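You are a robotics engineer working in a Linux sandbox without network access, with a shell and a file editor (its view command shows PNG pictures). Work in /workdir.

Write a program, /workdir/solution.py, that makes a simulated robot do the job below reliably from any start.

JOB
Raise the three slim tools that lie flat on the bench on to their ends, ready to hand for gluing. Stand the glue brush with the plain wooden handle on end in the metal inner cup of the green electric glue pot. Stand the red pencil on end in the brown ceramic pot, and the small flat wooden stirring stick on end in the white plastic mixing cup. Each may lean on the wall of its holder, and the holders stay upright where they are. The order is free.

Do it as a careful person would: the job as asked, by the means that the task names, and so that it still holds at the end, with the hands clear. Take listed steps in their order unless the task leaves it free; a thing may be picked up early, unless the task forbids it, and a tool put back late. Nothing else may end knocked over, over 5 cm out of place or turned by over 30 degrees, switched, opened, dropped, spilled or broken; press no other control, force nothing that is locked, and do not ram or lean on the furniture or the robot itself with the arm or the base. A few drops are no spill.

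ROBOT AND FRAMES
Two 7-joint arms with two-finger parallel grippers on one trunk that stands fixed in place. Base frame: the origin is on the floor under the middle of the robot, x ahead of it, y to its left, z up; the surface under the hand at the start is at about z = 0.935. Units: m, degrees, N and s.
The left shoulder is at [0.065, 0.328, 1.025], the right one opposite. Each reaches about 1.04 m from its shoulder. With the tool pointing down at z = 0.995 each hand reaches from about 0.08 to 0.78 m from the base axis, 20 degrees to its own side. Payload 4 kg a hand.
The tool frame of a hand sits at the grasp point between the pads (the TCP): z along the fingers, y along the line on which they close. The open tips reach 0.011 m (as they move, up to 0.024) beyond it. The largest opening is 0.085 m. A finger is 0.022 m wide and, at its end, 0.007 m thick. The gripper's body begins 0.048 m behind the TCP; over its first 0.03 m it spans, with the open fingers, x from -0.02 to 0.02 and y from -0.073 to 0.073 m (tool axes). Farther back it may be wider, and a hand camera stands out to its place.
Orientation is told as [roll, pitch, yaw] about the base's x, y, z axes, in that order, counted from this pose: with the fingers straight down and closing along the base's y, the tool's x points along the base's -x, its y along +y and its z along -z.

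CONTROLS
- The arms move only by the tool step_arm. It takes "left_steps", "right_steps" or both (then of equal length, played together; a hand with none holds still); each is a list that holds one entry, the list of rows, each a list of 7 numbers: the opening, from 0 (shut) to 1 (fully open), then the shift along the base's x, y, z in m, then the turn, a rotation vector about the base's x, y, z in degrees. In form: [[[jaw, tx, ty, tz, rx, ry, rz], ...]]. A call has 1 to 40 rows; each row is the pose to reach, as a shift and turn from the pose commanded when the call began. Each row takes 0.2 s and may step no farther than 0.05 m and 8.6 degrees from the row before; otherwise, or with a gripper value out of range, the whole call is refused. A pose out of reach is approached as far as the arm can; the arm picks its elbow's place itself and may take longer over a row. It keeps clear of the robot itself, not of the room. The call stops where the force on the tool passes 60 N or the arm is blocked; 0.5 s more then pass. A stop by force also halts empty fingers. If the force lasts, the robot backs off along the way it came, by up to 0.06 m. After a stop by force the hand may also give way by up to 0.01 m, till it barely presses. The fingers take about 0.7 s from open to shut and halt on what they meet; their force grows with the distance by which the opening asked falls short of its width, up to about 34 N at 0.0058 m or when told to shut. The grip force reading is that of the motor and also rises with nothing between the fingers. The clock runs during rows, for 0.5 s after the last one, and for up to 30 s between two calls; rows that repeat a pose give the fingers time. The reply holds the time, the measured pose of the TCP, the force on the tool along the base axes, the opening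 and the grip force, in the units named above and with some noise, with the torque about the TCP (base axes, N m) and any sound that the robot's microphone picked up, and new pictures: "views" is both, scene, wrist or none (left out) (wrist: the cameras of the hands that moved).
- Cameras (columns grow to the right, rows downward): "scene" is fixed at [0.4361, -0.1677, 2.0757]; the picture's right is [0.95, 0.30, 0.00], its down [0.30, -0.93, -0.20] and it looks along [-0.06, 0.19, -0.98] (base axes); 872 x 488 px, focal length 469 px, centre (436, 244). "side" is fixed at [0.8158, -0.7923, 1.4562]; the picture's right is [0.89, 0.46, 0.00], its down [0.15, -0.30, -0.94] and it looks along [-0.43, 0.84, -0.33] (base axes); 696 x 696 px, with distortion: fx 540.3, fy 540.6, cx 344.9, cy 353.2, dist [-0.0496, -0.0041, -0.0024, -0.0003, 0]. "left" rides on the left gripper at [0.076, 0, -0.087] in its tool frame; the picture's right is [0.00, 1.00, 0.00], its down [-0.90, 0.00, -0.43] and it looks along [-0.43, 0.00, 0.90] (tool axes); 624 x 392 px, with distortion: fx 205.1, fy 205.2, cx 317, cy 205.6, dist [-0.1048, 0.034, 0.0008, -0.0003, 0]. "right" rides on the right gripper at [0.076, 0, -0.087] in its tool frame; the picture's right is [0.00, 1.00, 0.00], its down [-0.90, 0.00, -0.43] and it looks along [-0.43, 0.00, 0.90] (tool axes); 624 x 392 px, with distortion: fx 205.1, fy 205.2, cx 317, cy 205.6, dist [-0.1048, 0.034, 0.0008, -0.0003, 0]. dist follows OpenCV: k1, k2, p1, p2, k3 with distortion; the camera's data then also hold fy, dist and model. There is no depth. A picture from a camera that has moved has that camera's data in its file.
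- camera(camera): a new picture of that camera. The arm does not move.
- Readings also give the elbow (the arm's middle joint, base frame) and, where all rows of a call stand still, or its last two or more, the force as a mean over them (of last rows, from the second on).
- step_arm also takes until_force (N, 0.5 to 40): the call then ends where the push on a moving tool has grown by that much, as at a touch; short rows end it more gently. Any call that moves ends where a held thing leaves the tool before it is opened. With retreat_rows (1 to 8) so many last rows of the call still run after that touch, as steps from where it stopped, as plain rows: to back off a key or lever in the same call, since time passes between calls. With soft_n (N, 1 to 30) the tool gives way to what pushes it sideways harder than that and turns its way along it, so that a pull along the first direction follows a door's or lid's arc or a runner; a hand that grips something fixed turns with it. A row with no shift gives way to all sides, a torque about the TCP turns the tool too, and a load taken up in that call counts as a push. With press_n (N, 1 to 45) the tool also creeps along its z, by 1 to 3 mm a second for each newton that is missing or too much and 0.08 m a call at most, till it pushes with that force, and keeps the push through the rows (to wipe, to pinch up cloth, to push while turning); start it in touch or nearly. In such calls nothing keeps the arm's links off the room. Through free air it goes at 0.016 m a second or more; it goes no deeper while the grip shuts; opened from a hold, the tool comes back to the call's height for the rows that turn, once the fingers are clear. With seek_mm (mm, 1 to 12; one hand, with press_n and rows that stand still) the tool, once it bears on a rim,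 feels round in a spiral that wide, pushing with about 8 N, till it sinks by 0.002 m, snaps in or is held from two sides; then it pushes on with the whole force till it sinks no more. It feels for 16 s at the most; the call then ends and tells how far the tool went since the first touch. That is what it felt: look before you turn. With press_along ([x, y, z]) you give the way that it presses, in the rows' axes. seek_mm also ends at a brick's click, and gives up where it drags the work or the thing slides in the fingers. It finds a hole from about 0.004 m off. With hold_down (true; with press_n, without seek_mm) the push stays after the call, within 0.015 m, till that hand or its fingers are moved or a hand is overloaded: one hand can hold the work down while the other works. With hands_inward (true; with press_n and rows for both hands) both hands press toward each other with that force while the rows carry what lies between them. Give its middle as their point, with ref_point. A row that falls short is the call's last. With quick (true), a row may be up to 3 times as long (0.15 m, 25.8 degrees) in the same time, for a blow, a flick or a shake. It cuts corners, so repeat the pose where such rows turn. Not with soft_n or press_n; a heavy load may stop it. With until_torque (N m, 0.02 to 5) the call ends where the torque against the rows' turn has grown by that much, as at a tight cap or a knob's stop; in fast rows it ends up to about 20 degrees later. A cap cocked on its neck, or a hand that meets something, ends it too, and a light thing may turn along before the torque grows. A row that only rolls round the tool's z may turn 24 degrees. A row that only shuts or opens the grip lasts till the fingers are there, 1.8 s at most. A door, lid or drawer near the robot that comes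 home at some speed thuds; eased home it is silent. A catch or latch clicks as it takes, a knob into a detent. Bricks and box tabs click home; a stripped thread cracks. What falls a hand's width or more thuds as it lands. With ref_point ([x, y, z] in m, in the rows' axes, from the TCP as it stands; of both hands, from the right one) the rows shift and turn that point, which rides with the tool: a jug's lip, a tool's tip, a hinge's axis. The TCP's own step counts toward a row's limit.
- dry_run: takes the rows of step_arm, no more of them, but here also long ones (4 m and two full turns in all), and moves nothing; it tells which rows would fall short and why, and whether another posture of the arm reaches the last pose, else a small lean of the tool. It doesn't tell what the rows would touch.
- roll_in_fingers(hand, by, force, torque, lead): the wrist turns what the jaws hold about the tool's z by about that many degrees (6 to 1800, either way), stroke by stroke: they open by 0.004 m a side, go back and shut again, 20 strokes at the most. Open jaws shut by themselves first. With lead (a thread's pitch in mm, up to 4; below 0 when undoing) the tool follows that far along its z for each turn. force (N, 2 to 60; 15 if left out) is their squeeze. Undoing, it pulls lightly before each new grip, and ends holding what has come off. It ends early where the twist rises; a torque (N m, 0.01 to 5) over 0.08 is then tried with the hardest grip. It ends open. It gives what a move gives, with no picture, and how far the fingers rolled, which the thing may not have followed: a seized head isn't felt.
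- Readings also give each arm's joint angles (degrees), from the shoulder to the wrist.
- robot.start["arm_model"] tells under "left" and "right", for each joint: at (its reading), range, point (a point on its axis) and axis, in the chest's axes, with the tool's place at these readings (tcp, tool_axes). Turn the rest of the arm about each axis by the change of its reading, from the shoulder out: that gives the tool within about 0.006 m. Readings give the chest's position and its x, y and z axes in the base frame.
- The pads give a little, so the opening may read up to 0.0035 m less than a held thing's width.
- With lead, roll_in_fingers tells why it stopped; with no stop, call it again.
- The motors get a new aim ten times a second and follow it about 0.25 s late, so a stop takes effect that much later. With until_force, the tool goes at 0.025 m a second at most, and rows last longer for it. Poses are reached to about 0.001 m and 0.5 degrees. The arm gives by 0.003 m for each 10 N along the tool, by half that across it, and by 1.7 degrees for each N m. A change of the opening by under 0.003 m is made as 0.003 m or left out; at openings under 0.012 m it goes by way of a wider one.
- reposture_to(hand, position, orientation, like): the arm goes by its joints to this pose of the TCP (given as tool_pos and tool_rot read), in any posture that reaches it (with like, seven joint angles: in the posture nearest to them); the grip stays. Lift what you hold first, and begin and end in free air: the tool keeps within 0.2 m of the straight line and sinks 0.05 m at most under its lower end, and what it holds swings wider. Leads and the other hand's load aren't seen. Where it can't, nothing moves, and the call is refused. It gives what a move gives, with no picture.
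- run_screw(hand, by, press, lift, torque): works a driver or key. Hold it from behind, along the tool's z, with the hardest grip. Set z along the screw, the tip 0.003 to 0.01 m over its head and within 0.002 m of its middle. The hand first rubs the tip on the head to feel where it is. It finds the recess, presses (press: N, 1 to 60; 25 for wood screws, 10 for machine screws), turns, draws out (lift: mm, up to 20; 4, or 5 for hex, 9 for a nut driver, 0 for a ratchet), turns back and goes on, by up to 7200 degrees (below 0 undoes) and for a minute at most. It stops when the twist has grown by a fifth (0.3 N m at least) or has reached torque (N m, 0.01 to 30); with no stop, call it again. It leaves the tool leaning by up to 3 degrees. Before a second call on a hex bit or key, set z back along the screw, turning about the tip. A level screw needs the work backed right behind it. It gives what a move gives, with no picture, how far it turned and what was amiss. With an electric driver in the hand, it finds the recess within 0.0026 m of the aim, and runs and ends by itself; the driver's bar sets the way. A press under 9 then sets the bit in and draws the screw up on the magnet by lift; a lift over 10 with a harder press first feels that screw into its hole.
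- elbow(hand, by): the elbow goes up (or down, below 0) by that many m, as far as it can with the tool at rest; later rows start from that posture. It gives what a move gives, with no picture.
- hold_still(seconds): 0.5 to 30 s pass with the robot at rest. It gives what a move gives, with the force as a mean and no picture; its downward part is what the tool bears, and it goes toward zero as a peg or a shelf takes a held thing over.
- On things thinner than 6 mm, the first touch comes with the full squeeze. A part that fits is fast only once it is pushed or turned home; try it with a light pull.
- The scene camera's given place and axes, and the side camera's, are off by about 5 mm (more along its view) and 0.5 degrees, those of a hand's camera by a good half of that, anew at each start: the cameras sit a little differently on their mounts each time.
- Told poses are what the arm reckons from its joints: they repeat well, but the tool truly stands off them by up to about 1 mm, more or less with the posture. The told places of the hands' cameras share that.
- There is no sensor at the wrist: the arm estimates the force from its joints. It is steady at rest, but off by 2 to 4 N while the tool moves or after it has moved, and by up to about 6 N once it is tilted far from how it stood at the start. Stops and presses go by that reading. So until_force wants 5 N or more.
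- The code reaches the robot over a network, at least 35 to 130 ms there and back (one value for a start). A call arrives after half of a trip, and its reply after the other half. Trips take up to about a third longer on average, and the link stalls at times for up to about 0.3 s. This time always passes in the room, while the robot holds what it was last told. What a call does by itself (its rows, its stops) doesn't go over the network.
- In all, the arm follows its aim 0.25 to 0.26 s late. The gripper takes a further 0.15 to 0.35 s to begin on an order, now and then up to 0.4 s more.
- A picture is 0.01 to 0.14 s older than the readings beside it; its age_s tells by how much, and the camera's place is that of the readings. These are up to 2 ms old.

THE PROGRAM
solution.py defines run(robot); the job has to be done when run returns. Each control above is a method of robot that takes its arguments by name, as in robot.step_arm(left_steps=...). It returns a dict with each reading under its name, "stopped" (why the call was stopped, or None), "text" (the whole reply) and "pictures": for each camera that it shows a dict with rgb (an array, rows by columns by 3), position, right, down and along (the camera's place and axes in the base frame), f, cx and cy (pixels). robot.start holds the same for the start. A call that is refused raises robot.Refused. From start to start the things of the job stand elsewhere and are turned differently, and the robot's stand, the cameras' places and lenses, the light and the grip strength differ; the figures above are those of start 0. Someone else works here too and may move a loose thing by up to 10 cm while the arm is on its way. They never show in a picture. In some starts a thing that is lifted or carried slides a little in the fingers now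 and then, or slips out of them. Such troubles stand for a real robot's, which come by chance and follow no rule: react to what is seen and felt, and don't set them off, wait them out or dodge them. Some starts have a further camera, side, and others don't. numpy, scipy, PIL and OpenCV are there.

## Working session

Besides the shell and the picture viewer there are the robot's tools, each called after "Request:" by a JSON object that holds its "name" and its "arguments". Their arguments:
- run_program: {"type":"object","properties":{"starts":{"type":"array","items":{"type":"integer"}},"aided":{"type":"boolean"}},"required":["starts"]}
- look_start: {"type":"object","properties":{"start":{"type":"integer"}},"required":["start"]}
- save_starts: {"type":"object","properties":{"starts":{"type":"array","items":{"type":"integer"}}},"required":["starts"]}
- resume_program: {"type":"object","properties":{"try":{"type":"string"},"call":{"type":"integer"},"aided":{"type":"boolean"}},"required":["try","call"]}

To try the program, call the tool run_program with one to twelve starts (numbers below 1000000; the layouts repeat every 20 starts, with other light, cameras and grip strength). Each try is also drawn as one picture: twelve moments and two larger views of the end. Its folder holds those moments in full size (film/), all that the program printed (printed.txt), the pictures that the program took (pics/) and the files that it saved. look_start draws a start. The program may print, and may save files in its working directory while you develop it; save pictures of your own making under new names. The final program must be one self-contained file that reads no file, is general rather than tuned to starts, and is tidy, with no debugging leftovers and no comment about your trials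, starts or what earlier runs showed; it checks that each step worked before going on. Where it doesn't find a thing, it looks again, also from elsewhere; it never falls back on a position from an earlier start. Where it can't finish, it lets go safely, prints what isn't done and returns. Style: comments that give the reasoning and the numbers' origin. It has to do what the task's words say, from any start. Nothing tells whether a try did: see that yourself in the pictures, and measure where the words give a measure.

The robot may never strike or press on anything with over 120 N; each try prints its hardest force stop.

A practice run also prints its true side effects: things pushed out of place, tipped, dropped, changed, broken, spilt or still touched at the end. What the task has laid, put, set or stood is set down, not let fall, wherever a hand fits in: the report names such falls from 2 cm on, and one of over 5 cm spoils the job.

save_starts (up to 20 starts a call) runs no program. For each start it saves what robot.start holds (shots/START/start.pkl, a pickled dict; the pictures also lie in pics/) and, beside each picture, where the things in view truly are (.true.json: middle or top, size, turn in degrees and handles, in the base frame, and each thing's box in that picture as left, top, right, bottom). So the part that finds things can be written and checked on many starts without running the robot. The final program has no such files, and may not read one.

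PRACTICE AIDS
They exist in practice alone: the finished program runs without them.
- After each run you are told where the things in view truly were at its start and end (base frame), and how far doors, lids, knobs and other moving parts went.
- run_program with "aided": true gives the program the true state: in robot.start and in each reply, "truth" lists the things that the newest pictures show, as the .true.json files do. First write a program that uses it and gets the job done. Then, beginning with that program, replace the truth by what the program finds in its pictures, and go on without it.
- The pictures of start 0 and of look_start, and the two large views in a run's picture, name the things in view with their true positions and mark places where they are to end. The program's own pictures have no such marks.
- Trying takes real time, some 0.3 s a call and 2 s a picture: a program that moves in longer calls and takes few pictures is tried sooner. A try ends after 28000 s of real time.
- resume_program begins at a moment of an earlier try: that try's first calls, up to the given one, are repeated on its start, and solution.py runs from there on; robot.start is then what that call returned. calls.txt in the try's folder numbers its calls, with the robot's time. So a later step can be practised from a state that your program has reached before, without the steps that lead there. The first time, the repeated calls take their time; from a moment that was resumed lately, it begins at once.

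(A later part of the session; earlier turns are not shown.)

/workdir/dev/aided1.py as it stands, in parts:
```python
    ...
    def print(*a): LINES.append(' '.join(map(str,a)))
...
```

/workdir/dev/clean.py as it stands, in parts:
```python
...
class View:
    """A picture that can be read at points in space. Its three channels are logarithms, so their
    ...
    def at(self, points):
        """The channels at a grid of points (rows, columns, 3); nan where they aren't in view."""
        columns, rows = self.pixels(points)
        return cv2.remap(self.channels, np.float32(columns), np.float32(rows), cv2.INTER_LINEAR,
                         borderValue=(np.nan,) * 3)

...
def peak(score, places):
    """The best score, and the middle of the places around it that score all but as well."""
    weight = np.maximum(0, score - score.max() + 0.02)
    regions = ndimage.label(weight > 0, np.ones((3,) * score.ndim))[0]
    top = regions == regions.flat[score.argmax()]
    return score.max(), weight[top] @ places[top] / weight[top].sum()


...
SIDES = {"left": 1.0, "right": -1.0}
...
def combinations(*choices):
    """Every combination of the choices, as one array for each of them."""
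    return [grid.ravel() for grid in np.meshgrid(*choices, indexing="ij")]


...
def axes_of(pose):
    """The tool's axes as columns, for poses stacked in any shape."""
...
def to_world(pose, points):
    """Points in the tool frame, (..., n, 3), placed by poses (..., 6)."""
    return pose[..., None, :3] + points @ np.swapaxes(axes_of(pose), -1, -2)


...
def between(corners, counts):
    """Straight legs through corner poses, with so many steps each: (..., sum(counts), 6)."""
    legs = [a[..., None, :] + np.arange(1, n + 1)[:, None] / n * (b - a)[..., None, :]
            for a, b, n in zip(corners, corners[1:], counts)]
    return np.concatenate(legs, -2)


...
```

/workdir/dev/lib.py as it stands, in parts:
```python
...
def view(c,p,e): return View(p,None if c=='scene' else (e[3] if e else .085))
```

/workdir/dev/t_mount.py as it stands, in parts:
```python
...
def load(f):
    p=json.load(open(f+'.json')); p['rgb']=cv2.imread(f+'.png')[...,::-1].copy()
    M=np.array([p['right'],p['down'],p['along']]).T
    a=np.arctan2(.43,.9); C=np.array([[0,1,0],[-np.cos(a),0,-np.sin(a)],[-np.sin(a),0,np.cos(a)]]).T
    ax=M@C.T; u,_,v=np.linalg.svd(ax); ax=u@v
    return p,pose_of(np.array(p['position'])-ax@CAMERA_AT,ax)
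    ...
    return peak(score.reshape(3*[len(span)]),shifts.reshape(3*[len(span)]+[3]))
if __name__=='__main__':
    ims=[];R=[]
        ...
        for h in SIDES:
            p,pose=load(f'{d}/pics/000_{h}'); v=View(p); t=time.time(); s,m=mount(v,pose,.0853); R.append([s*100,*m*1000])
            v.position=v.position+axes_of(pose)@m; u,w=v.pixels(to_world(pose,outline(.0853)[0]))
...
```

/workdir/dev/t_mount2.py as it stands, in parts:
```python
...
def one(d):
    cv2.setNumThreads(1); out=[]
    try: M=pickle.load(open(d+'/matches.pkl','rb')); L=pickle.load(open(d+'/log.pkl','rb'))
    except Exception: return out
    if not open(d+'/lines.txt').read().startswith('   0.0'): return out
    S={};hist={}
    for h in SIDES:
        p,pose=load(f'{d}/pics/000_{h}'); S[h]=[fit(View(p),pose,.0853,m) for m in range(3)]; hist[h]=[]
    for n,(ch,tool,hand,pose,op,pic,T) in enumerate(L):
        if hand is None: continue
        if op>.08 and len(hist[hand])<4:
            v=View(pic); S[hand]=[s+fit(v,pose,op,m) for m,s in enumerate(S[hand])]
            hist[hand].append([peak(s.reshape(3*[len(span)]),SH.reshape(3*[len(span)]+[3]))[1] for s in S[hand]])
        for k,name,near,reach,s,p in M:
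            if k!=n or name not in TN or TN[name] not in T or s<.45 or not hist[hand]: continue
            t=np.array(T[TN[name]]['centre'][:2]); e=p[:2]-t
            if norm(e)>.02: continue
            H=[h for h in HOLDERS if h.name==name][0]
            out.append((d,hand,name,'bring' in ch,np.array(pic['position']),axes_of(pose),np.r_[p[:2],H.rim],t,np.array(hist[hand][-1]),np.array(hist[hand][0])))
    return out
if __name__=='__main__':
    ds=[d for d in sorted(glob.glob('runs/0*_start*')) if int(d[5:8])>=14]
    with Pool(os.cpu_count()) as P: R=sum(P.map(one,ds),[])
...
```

```bash
cd /workdir && cat > dev/t_mount4.py <<'E'
import sys,glob,pickle,json,os,cv2,time,numpy as np
sys.path.insert(0,'dev')
from clean import *
from t_mount import load
from multiprocessing import Pool
np.set_printoptions(precision=1,suppress=True,linewidth=200)
span=np.arange(-.015,.0151,.001); SH=np.column_stack(combinations(span,span,span)); G=3*[len(span)]
def outline(opening):
    half=opening/2
    corners=np.array([[.011,half+.006,.011],[.011,half,.011],[-.011,half,.011],[-.011,half,-.015]])
    pts=between([c for c in corners],[5,5,5])
    out=np.repeat([[.7,0,.7],[0,-1,0],[0,-1,0]],5,0)*.001
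    return np.vstack([pts,pts*[1,-1,1]]),np.vstack([out,out*[1,-1,1]])
def fits(view,pose,opening):
    pts,out=outline(opening)
    a,b,c=(view.at(to_world(pose,pts+k*out)-(SH@axes_of(pose).T)[:,None])[...,0] for k in(1,-1,-3))
    e=np.tanh(a-b); pr=((SH/[.003,.003,.005])**2).sum(1)/2
    return [e.mean(1), e.mean(1)-.01*pr, e.mean(1)-.5*b.std(1), e.mean(1)-.3*b.mean(1), e.mean(1)-.3*c.mean(1),e.mean(1)-.3*c.mean(1)-.005*pr, np.sqrt(np.maximum(e,0)).mean(1)-.3*c.mean(1)]
pk=lambda s:peak(s.reshape(G),SH.reshape(G+[3]))[1]
def one(d):
    cv2.setNumThreads(1); out=[]
    try: L=pickle.load(open(d+'/log.pkl','rb'))
    except Exception: return out
    if not open(d+'/lines.txt').read().startswith('   0.0'): return out
    for h in SIDES:
        p,pose=load(f'{d}/pics/000_{h}'); F=[fits(View(p),pose,.0853)]; ns=[-1]
        for n,(ch,tool,hand,pose,op,pic,T) in enumerate(L):
            if hand==h and op>.08 and len(F)<4: F.append(fits(View(pic),pose,op)); ns.append(n)
        if len(F)<3: continue
        ref=pk(np.sum(F,0)[4])
        out.append((d,h,ns,ref,[[pk(s)-ref for s in f] for f in F]))
    return out
if __name__=='__main__':
    ds=[d for d in sorted(glob.glob('runs/0*_start*')) if int(d[5:8])>=14]
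    with Pool(2) as P: R=sum(P.map(one,ds),[])
    pickle.dump(R,open('dev/mount4.pkl','wb'))
    first=np.array([r[4][0] for r in R])*1000; rest=np.array([x for r in R for x in r[4][1:]])*1000
    for E in (first,rest):
        n=norm(E,axis=2); print(len(E),'>2',(n>2).sum(0),'>4',(n>4).sum(0),'max',n.max(0),'median',np.median(n,0))
    for r in R:
        for n,x in zip(r[2],r[4]):
            if norm(x[4])>.004: print(r[0],r[1],n,r[3]*1000,x[4]*1000)
E
time python dev/t_mount4.py
```

```text
146 >2 [16 12 20 21 11 10  5] >4 [5 1 1 5 1 1 1] max [15.8 12.4 13.4 15.8 12.3 12.3 11.7] median [0.9 0.9 1.  1.  0.8 0.8 0.7]
433 >2 [117  97 115 135 106  97  70] >4 [73 47 69 76 62 47 43] max [27.9 19.8 28.  28.2 28.2 19.8 26.2] median [1.1 1.  1.2 1.3 1.1 1.  0.9]
runs/014_start20 left 4 [ 1. -1.  4.] [-3.2 -8.1  8.2]
runs/014_start20 right 3 [-1.  1.  4.] [ 14.  -8. -19.]
runs/014_start23 right 3 [-1.8  1.   0.8] [ 3.8 -2.3 -5.8]
runs/014_start25 left 4 [ 4.  3. -2.] [  0.4 -12.   10.6]
runs/014_start25 right 1 [-3.  2.  2.] [ 11.1  -6.  -16.5]
runs/014_start25 right 3 [-3.  2.  2.] [  9.8  -5.6 -14.7]
runs/014_start25 right 13 [-3.  2.  2.] [  6.7   5.  -11.4]
runs/014_start26 left 4 [0.  3.  2.1] [-0.7 -9.5  5.5]
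runs/014_start26 right 25 [0. 5. 2.] [  5.9   3.7 -10.1]
runs/014_start27 left 2 [ 6. -1. -1.] [  7.4   3.  -11.2]
runs/014_start27 right 12 [-1.  0.  5.] [  8.6  -6.  -12.1]
runs/014_start30 right 3 [ 0.  2. -1.] [  7.7  -4.5 -12.5]
runs/014_start33 left 4 [-3. -1.  5.] [ 4.6 -1.6 -5.3]
runs/015_start23 left 4 [0. 1. 1.] [ 6.  -3.  -7.6]
runs/015_start23 right 3 [-1.  1.  0.] [ 10.9  -6.  -15. ]
runs/015_start23 right 24 [-1.  1.  0.] [  8.7  -5.  -11.8]
runs/015_start26 left 4 [0. 3. 3.] [-2.  0. -4.]
runs/015_start26 right 15 [0. 5. 2.] [ 11.3  -5.  -15.7]
runs/015_start32 left 4 [-2.  -2.   0.2] [ 7.6 -4.2 -4.2]
runs/015_start34 right 3 [ 0.   2.  -1.6] [ 3.8 -3.  -5.9]
runs/015_start35 right 3 [ 1.  -1.  -1.7] [  9.3  -5.  -12.9]
runs/015_start36 right 32 [-1. -1.  4.] [-0.5 -0.   4.9]
runs/015_start37 left 3 [ 0.8  1.  -1.8] [ 5.2 -2.4 -6.1]
runs/015_start37 right 30 [-0.5 -1.   1.5] [  8.5  -4.6 -12.1]
runs/016_start32 left 4 [-2. -2.  0.] [ 7.1 -4.7 -2.9]
runs/016_start39 left 4 [ 0. -1.  3.] [ 7.7 -4.2 -4.9]
runs/016_start40 left 4 [0. 0. 2.] [11.2 -6.2 -2.2]
runs/016_start40 right 3 [0. 3. 5.] [ 5.1  3.  -6.7]
runs/016_start41 right 3 [-0.7  0.  -0.3] [ 2.7 -1.  -4.5]
runs/017_start32 left 4 [-2. -2.  1.] [ 7.4 -4.9 -4.1]
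runs/017_start40 left 2 [0.3 0.  1.7] [  9.9  -5.  -13.9]
runs/017_start40 left 4 [0.3 0.  1.7] [11.1 -6.  -2.5]
runs/017_start40 right 3 [0. 3. 5.] [ 4.  3. -7.]
runs/018_start45 left 4 [1. 0. 4.] [  9.5  -5.  -15.1]
runs/018_start46 right 19 [0. 2. 4.] [  8.5  -5.  -11.5]
runs/018_start46 right 29 [0. 2. 4.] [ 3.  -2.  -4.5]
runs/018_start47 right 3 [-3. -2.  8.] [ 3.3 -3.  -8.4]
runs/018_start50 right 3 [-3.  0.  2.] [ 10.3   5.4 -15.5]
runs/018_start52 left 4 [-1.  2.  2.] [-8.3  4.  11.4]
runs/018_start53 left 3 [ 1. -1.  7.] [-3.5 -1.  -1.8]
runs/018_start54 left 4 [ 4.4 -0.4  0.7] [-1.4  0.4 14.3]
runs/018_start54 right 3 [3.  0.  0.8] [ 10.8  -5.7 -14.7]
runs/018_start55 right 3 [0. 0. 3.] [  8.8  -5.6 -11.5]
runs/019_start46 right -1 [ 7. -2. -6.] [-6.2  3.3 10.1]
runs/019_start46 right 3 [ 7. -2. -6.] [-7.   4.   9.8]
runs/019_start47 right 3 [-3.  -2.   7.4] [ 3.  -3.  -8.3]
runs/019_start52 left 4 [-0.5  2.   1.5] [ -2.  -12.6  11.5]
runs/019_start55 right 3 [ 0.3 -0.3  2.7] [  7.1  -4.7 -10.4]
runs/019_start56 left 2 [ 3. -2. -1.] [  7.4  -4.4 -11. ]
runs/019_start59 left 4 [ 1. -1.  5.] [-2.3 -9.9  7.3]
runs/021_start8 right 20 [-1.  0.  1.] [ 5.  2. -7.]
runs/022_start31 right 20 [-1. -2.  6.] [ 10.2   6.  -14.9]
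runs/022_start31 right 24 [-1. -2.  6.] [ 16.   -9.9 -21. ]
runs/028_start116 left 4 [1.2 3.  4.7] [-0.9  0.  -4.5]
runs/028_start116 right 3 [-0.6  1.   2.5] [ 2.6 -1.  -3.3]
runs/029_start116 left 4 [2. 3. 5.] [-1.7  0.  -5.1]
runs/031_start120 left 4 [1. 0. 4.] [ -2.9 -11.1   9.8]
runs/031_start125 left 4 [ 3.9 -1.  -1.9] [ -5.7 -10.5  14.7]
runs/032_start120 left 4 [1. 0. 4.] [ -3.1 -11.    9.1]
runs/032_start120 right 3 [-1. -3.  5.] [ 12.4  -7.7 -17.6]
runs/032_start120 right 41 [-1. -3.  5.] [ 14.8   8.  -20. ]
runs/032_start121 left 2 [ 5.5  1.5 -1.5] [ 4.5 -2.5 -6.5]
runs/032_start125 left 4 [ 3.2 -1.  -2.2] [ -5.5 -10.8  15.4]
real	1m30.460s
user	2m32.914s
sys	0m17.025s
```

```bash
cd /workdir && cmp solution.py good/solution_030.py && echo same && wc -l solution.py dev/p*.py && ls runs | tail -5
```

```text
same
  1318 solution.py
    98 dev/p1_head.py
   247 dev/p2_see.py
   375 dev/p3_plan.py
   196 dev/p4_move.py
   402 dev/p5_job.py
  2636 total
036_start125
037_start127
038_start120
039_start121
040_start122
```

```bash
cd /workdir && sed -n 1,480p solution.py
```

```text
"""Stand the glue brush, the pencil and the stirring stick on end in their holders.

For each tool: find it and its holder, plan a pinch near its upper end, look again from close by,
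grip, swing it upright, look at tool and holder once more, lower it to the holder's floor, let go
and see that it stands. A tool that lies too near something for that pinch is first laid aside.
All lengths are in m, all angles in degrees, places in the base frame.
"""
import contextlib
import itertools
from collections import namedtuple

import cv2
import numpy as np
from numpy.linalg import norm
from scipy import ndimage
from scipy.spatial import distance
from scipy.spatial.transform import Rotation

# ---------------------------------------------------------------------------------------------
# The things. Sizes are those of the things themselves; every place is found in the pictures.
# ---------------------------------------------------------------------------------------------
BENCH = 0.935                   # height of the bench top, from the task
UP = np.array([0.0, 0.0, 1.0])

# A cue compares two rings about a holder's axis at the height of its rim (0: well inside, 1: just
# inside, 2: the rim, 3: just outside). The first exceeds the second by so much in this mix of the
# channels (bright, red, yellow). Each figure is half the holder's own contrast, for poor light.
Cue = namedtuple("Cue", "ring other mix contrast")
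BRIGHT, WARM, METAL = (1, 0, 0), (0, 1, 1), (1, -2, -2)

# radius and rim: of the mouth. gap: between the rings of the cues; it spans the wall as it shows.
# floor: height of the inside floor. A tool is let go with its foot off the axis by offset, close to
# the wall, and leaning on toward it by lean, so that it all but touches the rim. So steep, its foot
# doesn't slide away, as it would from the middle.
Holder = namedtuple("Holder", "name radius rim gap floor lean offset cues")
POT = Holder("glue pot", 0.0535, BENCH + 0.150, 0.005, BENCH + 0.0535, 7.0, 0.027,
             (Cue(2, 3, METAL, 0.15), Cue(2, 1, BRIGHT, 0.10)))                 # a thin bright ring
JAR = Holder("brown pot", 0.028, BENCH + 0.085, 0.004, BENCH + 0.005, 5.7, 0.010,
             (Cue(2, 1, BRIGHT, 0.55), Cue(2, 0, BRIGHT, 0.55)))                # a dark disc
CUP = Holder("mixing cup", 0.038, BENCH + 0.085, 0.003, BENCH + 0.005, 7.3, 0.0215,
             (Cue(3, 1, WARM, 0.15), Cue(2, 3, METAL, 0.30), Cue(2, 0, BRIGHT, 0.10)))  # grey disc

# A part of a tool reaches from begin to end, counted from the foot, and has this share in a match.
# It differs from the bench on both its sides by low to high in the channels (bright, red, yellow).
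Part = namedtuple("Part", "begin end share low high")

# A mark is a sharp change of colour that shows on the tool in the hand: so far from the end that
# hangs down, the channels change by about this much toward that end.
Mark = namedtuple("Mark", "at change")

# holds: distances from the middle, toward the upper end, at which the tool may be pinched.
Tool = namedtuple("Tool", "name length width thick holds holder parts marks")
BRUSH = Tool("glue brush", 0.200, 0.014, 0.016, (0.040, 0.055, 0.070), POT, (
    Part(0.000, 0.026, 0.25, (0.20, -0.10, 0.12), (2.50, 0.15, 0.70)),          # yellow bristles
    Part(0.028, 0.055, 0.30, (-1.40, -0.35, -0.45), (1.00, -0.07, -0.04)),      # grey ferrule
    Part(0.057, 0.200, 0.45, (0.25, -0.04, -0.02), (3.00, 0.30, 0.50))),        # wooden handle
    (Mark(0.052, (0, -0.20, -0.25)), Mark(0.023, (0, 0.05, 0.40))))             # the ferrule's ends
# The pencil's lacquer ends 0.012 from its point and 0.023 from its eraser. Either may go down, so
# both ends are taken alike.
PENCIL = Tool("pencil", 0.172, 0.008, 0.008, (0.032, 0.046, 0.060), JAR, (
    Part(0.0175, 0.1545, 1.00, (-2.00, 0.22, -0.60), (0.90, 1.50, 0.20)),),     # red lacquer
    (Mark(0.0175, (0, -0.80, 0)),))                                             # its end
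STICK = Tool("stirring stick", 0.160, 0.012, 0.006, (0.034, 0.047, 0.060), CUP, (
    Part(0.000, 0.160, 1.00, (0.24, -0.06, -0.06), (0.75, 0.10, 0.16)),),       # pale wood
    (Mark(0.000, (0, -0.15, -0.25)),))                                          # its very end
TOOLS = (BRUSH, STICK, PENCIL)

# A tool in space: its lower end (the brush's bristles) and the unit vector from there to its top.
Rod = namedtuple("Rod", "foot axis")


def sin(angle):
    return np.sin(np.radians(angle))


def cos(angle):
    return np.cos(np.radians(angle))


def unit(v):
    return v / norm(v, axis=-1, keepdims=True)


def heading(angle):
    """The level unit vector at this angle from the base's x."""
    return np.stack([cos(angle), sin(angle), 0 * sin(angle)], -1)


def wrap(angle):
    return (angle + 180.0) % 360.0 - 180.0


def along_rod(rod, length, count):
    """Evenly spaced points from foot to top; rods may be stacked along leading axes."""
    steps = np.linspace(0, length, count)[:, None]
    return rod.foot[..., None, :] + steps * rod.axis[..., None, :]


# ---------------------------------------------------------------------------------------------
# Seeing
# ---------------------------------------------------------------------------------------------
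class View:
    """A picture that can be read at points in space. Its three channels are logarithms, so their
    differences between neighbouring places depend on neither exposure nor colour cast."""

    def __init__(self, picture, opening=None):
        self.position = np.array(picture["position"], np.float32)
        self.axes = np.array([picture["right"], picture["down"], picture["along"]], np.float32)
        self.focal = picture["f"], picture.get("fy", picture["f"])
        self.centre = picture["cx"], picture["cy"]
        self.lens = picture.get("dist", [0.0] * 5)
        r, g, b = np.moveaxis(np.log(picture["rgb"].astype(np.float32) + 8), -1, 0)
        self.channels = np.dstack([(r + g + b) / 3, r - g, g - b])      # bright, red, yellow
        if opening is not None:
            self.hide_fingers(opening)

    def pixels(self, points):
        """The columns and rows at which points show."""
        local = (points.astype(np.float32) - self.position) @ self.axes.T
        depth = np.maximum(local[..., 2], 1e-3)
        x, y = local[..., 0] / depth, local[..., 1] / depth
        k1, k2, p1, p2, k3 = self.lens
        r = np.minimum(x * x + y * y, 4.5)      # beyond the corners the polynomial may fold back
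        gain = 1 + r * (k1 + r * (k2 + r * k3)) + 2 * (p1 * y + p2 * x) * (r < 4.5)
        return (self.centre[0] + self.focal[0] * (x * gain + p2 * r),
                self.centre[1] + self.focal[1] * (y * gain + p1 * r))

    def hide_fingers(self, opening):
        """Blanks the hand's own fingers and palm. Their outline is measured in a hand's picture,
        in focal lengths from its centre; the fingers part by 4.5 of these for each m of opening."""
        rows, columns = np.indices(self.channels.shape[:2])
        aside = np.abs(columns - self.centre[0]) / self.focal[0] - 4.5 * opening
        down = (rows - self.centre[1]) / self.focal[1]
        edge = np.interp(aside, [0.11, 0.20, 0.37, 1.05], [0.10, 0.33, 0.35, 0.92])
        self.channels[((aside > -0.015) & (down > edge)) | (down > 0.72)] = np.nan

    def hide(self, tool, rod):
        """Blanks a tool that is in the way, with a few pixels to spare."""
        mask = np.zeros(self.channels.shape[:2], np.uint8)
        for point in along_rod(rod, tool.length, 80):
            size = 2.5 + self.focal[0] * tool.width / 2 / (self.axes[2] @ (point - self.position))
            cv2.circle(mask, np.int32(np.round(self.pixels(point))).tolist(), round(size), 1, -1)
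        self.channels[mask > 0] = np.nan
        return self

    def at(self, points):
        """The channels at a grid of points (rows, columns, 3); nan where they aren't in view."""
        columns, rows = self.pixels(points)
        return cv2.remap(self.channels, np.float32(columns), np.float32(rows), cv2.INTER_LINEAR,
                         borderValue=(np.nan,) * 3)

    def bench_colour(self, centre):
        """The bench's channels about this point: of what is there, it is the brighter half."""
        span = np.linspace(-0.12, 0.12, 25)
        colours = self.at(level_grid(centre, 0.0, span, span)).reshape(-1, 3)
        colours = colours[~np.isnan(colours[:, 0])]
        if not len(colours):
            return np.zeros(3, np.float32)
        return np.median(colours[colours[:, 0] >= np.median(colours[:, 0])], 0)

    def error(self, point):
        """How far off a place at a known height may be: the camera's place and aim are off by
        about 1.5 % of its distance, and a slanting view draws that out over the bench."""
        sight = self.position - point
        return 0.015 * norm(sight) / max(unit(sight)[2], 0.1) ** 2

    def grain(self, point):
        """The size of a pixel at this point."""
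        return norm(point - self.position) / self.focal[0]


UNSEEN = 0.3                    # what a hidden piece counts in a match that runs from 0 to 1
SOFT = (0.22, 0.08, 0.10)       # so far off a part's colours, it counts nothing
BENCH_SPREAD = (0.8, 0.15, 0.18)    # so far the bench's own channels vary, with shadows
DISTINCT = np.float32([0.25, 0.10, 0.10])   # channels so far apart are surely of different things
# An upright tool is at least so much redder than a picture's median; the pot's thermometer isn't.
REDDER = {BRUSH: 0.03, STICK: -0.03, PENCIL: 0.25}


def contrast(channels, others):
    """1 and more where two colours are surely of different things."""
    return norm((channels - others) / DISTINCT, axis=-1)


def level_grid(centre, angle, along, across):
    return (np.float32(centre + along[:, None] * heading(angle))[:, None]
            + np.float32(across[:, None] * heading(angle + 90)))


def peak(score, places):
    """The best score, and the middle of the places around it that score all but as well."""
    weight = np.maximum(0, score - score.max() + 0.02)
    regions = ndimage.label(weight > 0, np.ones((3,) * score.ndim))[0]
    top = regions == regions.flat[score.argmax()]
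    return score.max(), weight[top] @ places[top] / weight[top].sum()


def match_rim(view, holder, near, reach, step, possible):
    """The score and the place [x, y] of the best match for the holder's rim about near."""
    centre = np.array([*near, holder.rim])
    gap = max(holder.gap, 1.3 * view.grain(centre))
    radii = holder.radius + np.array([-0.55 * holder.radius, -gap, 0, gap])
    margin, count = int(radii[-1] / step) + 2, round(reach / step)
    span = np.arange(-count - margin, count + margin + 1) * step
    grid = level_grid(centre, 0.0, span, span)
    flat = view.at(grid)
    mixes = [(cue, flat @ np.float32(cue.mix) / cue.contrast) for cue in holder.cues]
    total, seen, directions = 0, 0, heading(np.arange(0, 360, 10.0))[:, :2]
    for direction in directions:
        rings = [np.s_[i:i + 2 * count + 1, j:j + 2 * count + 1]
                 for i, j in margin + np.int32(np.round(radii[:, None] * direction / step))]
        fits = [mix[rings[cue.ring]] - mix[rings[cue.other]] for cue, mix in mixes]
        shown = ~np.isnan(fits[0])
        total = total + np.where(shown, np.clip(np.fmin.reduce(fits), -0.3, 1), 0)
        seen = seen + shown
    score = total / np.maximum(seen, 0.65 * len(directions))     # a part of the rim may be hidden
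    places = grid[margin:-margin, margin:-margin, :2]
    return peak(score * possible(places), places)


def has_green_housing(view, place):
    """Tells the glue pot from other metal rings. A seventh to a half of the way round its housing
    shows, and is greener than anything else about."""
    ring = np.array([*place, POT.rim - 0.06]) + 0.075 * heading(np.arange(0, 360, 10.0))
    return np.mean(view.at(ring[None])[..., 1] < -0.05) > 0.08


def part_fits(flat, bench, tool, step, gap):
    """For a strip of picture whose columns run along the tool: how well each spot, held against
    its two sides, looks like each of the tool's parts. The outermost columns are used up."""
    flank = round((tool.width / 2 + gap) / step)
    core = np.ones(2 * round(0.25 * tool.width / step) + 1, np.float32)
    smooth = np.float32([0.25, 0.5, 0.25])
    middle = np.stack(cv2.split(cv2.sepFilter2D(flat, -1, core / len(core), smooth)))
    sides = np.stack(cv2.split(cv2.sepFilter2D(flat, -1, smooth, smooth)))
    if tool is PENCIL:          # a glint may whiten its top facet, but not those beside it
        across = np.ones((1, 2 * round(0.003 / step) + 1), np.uint8)
        middle[1] = cv2.dilate(np.nan_to_num(flat[..., 1]), across)
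    # A tool may overhang the bench's edge. Where something else is beside it, the bench stands in.
    bench = bench[:, None, None]
    foreign = (np.abs(sides - bench) > np.float32(BENCH_SPREAD)[:, None, None]).any(0)
    sides = np.where(foreign, bench, sides)
    left, right = (middle - np.roll(sides, shift, 2) for shift in (flank, -flank))
    for difference in (left, right):
        difference[0] += 2.5 * difference[2]    # knots and shade darken wood, but make it yellower
    least, most = np.minimum(left, right), np.maximum(left, right)
    most[0] = least[0]          # one side may lie in the tool's shadow
    # With the bench on one side only, a bright strip may be no more than the edge itself.
    trust = 1 - np.float32(0.4) * (np.roll(foreign, flank, 1) ^ np.roll(foreign, -flank, 1))
    for part in tool.parts:
        low, high, soft = np.float32([part.low, part.high, SOFT])[..., None, None]
        fit = trust * np.clip(1 - (np.maximum(low - least, most - high) / soft).max(0), 0, 1)
        yield part, np.where(np.isnan(fit), np.float32(UNSEEN), fit)


def match_rod(view, tool, near, reach, angles, step, possible):
    """The score and [x, y of the middle, angle from foot to top] of the lying tool's best match."""
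    centre = np.array([*near, BENCH + 0.7 * tool.thick])
    gap, pace = max(0.003, 1.3 * view.grain(centre)), 2 * step      # pace: along the tool
    half, beyond = round(tool.length / 2 / pace), round(0.016 / pace)
    count, margin = round(reach / pace), round((tool.width / 2 + gap) / step)
    along = np.arange(-count - half - beyond, count + half + beyond + 1) * pace
    across = np.arange(-2 * count - margin, 2 * count + margin + 1) * step
    bench, scores, places = view.bench_colour(centre), [], []
    for angle in angles:
        grid, score = level_grid(centre, angle, along, across), 0
        for part, fit in part_fits(view.at(grid), bench, tool, step, gap):
            first = beyond + round(2 * half * part.begin / tool.length)
            last = beyond + round(2 * half * part.end / tool.length)
            # What runs on beyond a part's end is something longer, like a piano key.
            windows = (first, last, 1), (first - beyond, first, -0.2), (last, last + beyond, -0.2)
            sums = np.cumsum(fit[:, margin:-margin], 0)
            for a, b, weight in windows:
                mean = (sums[b:][:2 * count + 1] - sums[a:][:2 * count + 1]) / (b - a)
                score = score + part.share * weight * mean
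        place = grid[half + beyond:-half - beyond, margin:-margin]
        place[..., 2] = angle
        scores.append(score * possible(place[..., :2]))
        places.append(place)
    return peak(np.array(scores), np.array(places))


def match(view, thing, near, reach, possible):
    """Searches the square about near coarsely, and then the best place in it finely."""
    if isinstance(thing, Holder):
        place = match_rim(view, thing, near, reach, 0.002, possible)[1]
        score, place = match_rim(view, thing, place, 0.004, 0.0005, possible)
        return score * (thing is not POT or has_green_housing(view, place)), place
    angles = np.arange(0, 360 if thing is BRUSH else 180, 4.0)
    place = match_rod(view, thing, near, reach, angles, 0.0025, possible)[1]
    angles = place[2] + np.arange(-4, 4.1, 0.5)
    return match_rod(view, thing, place[:2], 0.012, angles, 0.0007, possible)


def match_standing(view, tool, centre):
    """For each way in which the tool can lean in its holder: how well the picture shows it so.
    An upright tool is lit from the side and seen against anything, so all that is asked is a
    strip of its width and of one colour, wood's or lacquer's, that differs from both its sides."""
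    holder = tool.holder
    inner = holder.radius - tool.width / 2
    ring = heading(np.arange(0, 360, 6.0))
    disc = np.array([[x, y, 0] for x, y in itertools.product(np.linspace(-1, 1, 15), repeat=2)
                     if np.hypot(x, y) <= 1])
    rest = np.repeat(np.array([*centre, holder.rim]) + inner * ring, len(disc), 0)
    foot = np.tile(np.array([*centre, holder.floor]) + inner * disc, (len(ring), 1))
    axis = unit(rest - foot)
    # From the rim up to 0.025 short of the top, where a pencil's lacquer ends.
    steps = np.linspace(0.003, tool.length - 0.025 - norm(rest - foot, axis=1), 12).T
    points = rest[:, None] + steps[..., None] * axis[:, None]
    across = np.cross(axis, unit(rest - view.position))[:, None]
    side, scores = unit(across), []
    least_red = np.nanmedian(view.channels[..., 1]) + REDDER[tool]
    for error in (-0.003, 0.0, 0.003):      # of the camera's place
        middle, *flanks = (view.at(points + side * (error + k * (tool.width / 2 + 0.003)))
                           for k in (0, 1, -1))
        apart = np.minimum(*[contrast(middle, flank) for flank in flanks])
        drift = contrast(middle, middle[:, 5:6])
        fit = np.clip(np.minimum(apart, 2.5 - drift), 0, 1) * (middle[..., 1] > least_red)
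        scores.append(np.nan_to_num(fit, nan=UNSEEN).mean(1))
    # Seen within 30 degrees of end-on, any speck would pass for the tool.
    return np.max(scores, 0) * (norm(across[:, 0], axis=1) > 0.5)


def match_held(view, tool, rods):
    """How well a hand's picture shows the tool in its fingers as each of the rods. The fingers
    keep it in the camera's own plane, so it runs up the middle of the picture whatever it does;
    what tells is the rows at which its marks show."""
    above = cv2.blur(view.channels, (3, 1))[:int(view.centre[1])]       # the fingers end lower down
    columns = int(view.centre[0]) + np.arange(-10, 11)
    flank = round(view.focal[0] * (tool.width / 2 + 0.003) / 0.11)      # at its nearest, 0.11 away
    middle, score = above[:, columns], 0
    apart = np.minimum(*[contrast(middle, above[:, columns + k]) for k in (flank, -flank)])
    for mark in tool.marks:
        level = middle @ mark.change / np.dot(mark.change, mark.change)     # rises by 1 at the mark
        rise = ndimage.gaussian_filter(-level, (1.5, 1), order=(1, 0))
        fit = rise / (np.abs(rise) + 0.1)
        fit[0] = 0.4            # for a mark beyond the picture's top: half of a clear one
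        if mark is tool.marks[0]:       # up to it there is a plain strip, and no farther
            plain = np.clip(np.minimum(apart, 3 * (0.8 - level + np.median(level[-60:], 0))), 0, 1)
            passed = np.maximum.accumulate(np.pad(fit[6:], ((0, 6), (0, 0)))[::-1])[::-1]
            fit += np.cumsum(plain[::-1] - 0.5, 0)[::-1] / 80 - 0.5 * passed
        rows = view.pixels(rods.foot + mark.at * rods.axis)[1]
        score = score + fit[np.clip(np.int32(np.round(rows)), 0, len(above) - 1)]
    return score.max(-1)

# ---------------------------------------------------------------------------------------------
# Planning. A pose is [x, y, z, yaw, pitch, bank]. Pitch swings the hand about the line on which
# the fingers close, which is what stands a pinched tool up; bank then leans it to the side.
# ---------------------------------------------------------------------------------------------
DOWN = np.diag([-1.0, 1.0, -1.0])   # the tool's axes at roll = pitch = yaw = 0
FULL = 0.085                        # largest opening
PICK_OPENING = 0.032                # 0.009 to spare on each side of the widest tool
RELEASE_OPENING = 0.040
TIP_REACH = 0.024                   # of the nearly shut fingertips beyond the TCP
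TIP_HALF = 0.011                    # half a finger's width
HOVER = 0.10                        # above the pinch: fingertips and tool clear the small holders
TRAVEL = BENCH + 0.235              # TCP height at which the fingertips clear a standing pencil
OVER_RIM = 0.03                     # of the tool's foot, before it is lowered
DRAW_BACK = 0.07                    # along the fingers, after letting go
CAMERA_AT = np.array([0.076, 0.0, -0.087])      # in the tool frame, from the task
MAST = (-0.07, 0.0)                 # of the robot's head, as measured in the scene pictures
OWN_GAP = 0.125                     # the robot halts a link this near its mast or its other arm
VIEWING_DISTANCES = (0.23, 0.27)    # from camera to rim; the held tool's foot stays clear of it
# Halfway, a carry may be bent by so much from the straight line, to pass a thing or spare a joint.
DETOURS = list(itertools.product((-0.06, 0.0, 0.06), (-0.06, 0.0, 0.06), (0.0, 0.06)))
SIDES = {"left": 1.0, "right": -1.0}
REJECT = 100.0                      # a plan that costs this much is not carried out


def combinations(*choices):
    """Every combination of the choices, as one array for each of them."""
    return [grid.ravel() for grid in np.meshgrid(*choices, indexing="ij")]


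def rotation(rpy):
    return Rotation.from_euler("xyz", rpy, degrees=True).as_matrix() @ DOWN


def axes_of(pose):
    """The tool's axes as columns, for poses stacked in any shape."""
    ahead, pitch, bank = heading(pose[..., 3]), pose[..., 4:5], pose[..., 5:]
    up = cos(bank) * UP - sin(bank) * np.cross(UP, ahead)
    x = -cos(pitch) * ahead + sin(pitch) * up
    z = -sin(pitch) * ahead - cos(pitch) * up
    return np.stack([x, np.cross(z, x), z], -1)


def pose_of(position, axes):
    yaw, bank, pitch = Rotation.from_matrix(axes @ DOWN).as_euler("ZXY", degrees=True)
    return np.array([*position, yaw, pitch, bank])


def to_world(pose, points):
    """Points in the tool frame, (..., n, 3), placed by poses (..., 6)."""
    return pose[..., None, :3] + points @ np.swapaxes(axes_of(pose), -1, -2)


def placed(pose, held):
    """Where a rod that is held so in the tool frame is when the hand is at the pose."""
    return Rod(pose[:3] + held.foot @ axes_of(pose).T, held.axis @ axes_of(pose).T)


def slant_of(held):
    """The pitch of the hand at which a held rod lies level."""
    return np.degrees(np.arctan2(-held.axis[..., 2], -held.axis[..., 0]))


def shifted(held, swing, slide):
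    """The held rod after it has swung away from the hand about the pads, and slid out of them."""
    reach = -held.foot[0] / held.axis[0]
    angle = slant_of(held) + swing
    axis = -np.stack([cos(angle), 0 * angle, sin(angle)], -1)
    return Rod(held.foot + reach * held.axis - np.expand_dims(reach + slide, -1) * axis, axis)


def with_yaw_near(pose, other):
    return np.array([*pose[:3], other[3] + wrap(pose[3] - other[3]), *pose[4:]])


def raised(pose, by):
    out = np.array(pose, float)
    out[..., 2] += by
    return out


def at_least(pose, height):
    return raised(pose, np.maximum(0.0, height - pose[..., 2]))


def backed(pose, by):
    """The pose drawn back along the fingers."""
    out = np.array(pose, float)
    out[..., :3] -= np.expand_dims(by, -1) * axes_of(pose)[..., 2]
    return out


def between(corners, counts):
    """Straight legs through corner poses, with so many steps each: (..., sum(counts), 6)."""
    legs = [a[..., None, :] + np.arange(1, n + 1)[:, None] / n * (b - a)[..., None, :]
            for a, b, n in zip(corners, corners[1:], counts)]
    return np.concatenate(legs, -2)


def parking(hand):
    """Beside the work, high enough to swing the hand round, and out of the scene camera's way."""
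    return np.array([0.29, 0.46 * SIDES[hand], BENCH + 0.255])


class Arm:
    """The arm's kinematics, to tell beforehand how near a path takes each joint to its end."""

    def __init__(self, start, hand):
        model, chest = start["arm_model"][hand], np.array(start["chest axes"])
        origin = np.array(start["chest position"])
        self.at = np.array(model["at"])
        self.low, self.high = np.array(model["range"]).T
        self.points = origin + np.array(model["point"] + [model["tcp"]]) @ chest
        self.axes = unit(np.array(model["axis"]) @ chest)
        self.tool = (np.array(model["tool_axes"]) @ chest).T
        self.cross = [np.cross(np.eye(3), axis) for axis in self.axes]
        self.postures = self.parked_postures(hand)
        # Its links have to keep off the mast and off the other arm, parked as its mirror image.
        mast = np.array([[*MAST, z] for z in np.arange(1.1, 1.7, 0.07)])
        mirrored = self.links(self.forward(self.postures)[0])[0] * [1, -1, 1]
        self.obstacles = np.vstack([mast, mirrored])

    def forward(self, q):
        """For joint angles (n, 7): points on the 7 axes and the TCP, the axes, the tool's axes."""
        angle = (q - self.at)[..., None, None]
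        turn = np.broadcast_to(np.eye(3), (len(q), 3, 3))
        points, axes = [np.broadcast_to(self.points[0], (len(q), 3))], []
        for j, k in enumerate(self.cross):
            axes.append(turn @ self.axes[j])
            turn = turn @ (np.eye(3) + sin(angle[:, j]) * k + (1 - cos(angle[:, j])) * (k @ k))
            points.append(points[-1] + turn @ (self.points[j + 1] - self.points[j]))
        return np.stack(points, 1), np.stack(axes, 1), turn @ self.tool

    @staticmethod
    def links(points):
        """Points 0.07 apart or so from the shoulder by the elbow and the wrist to the TCP."""
```

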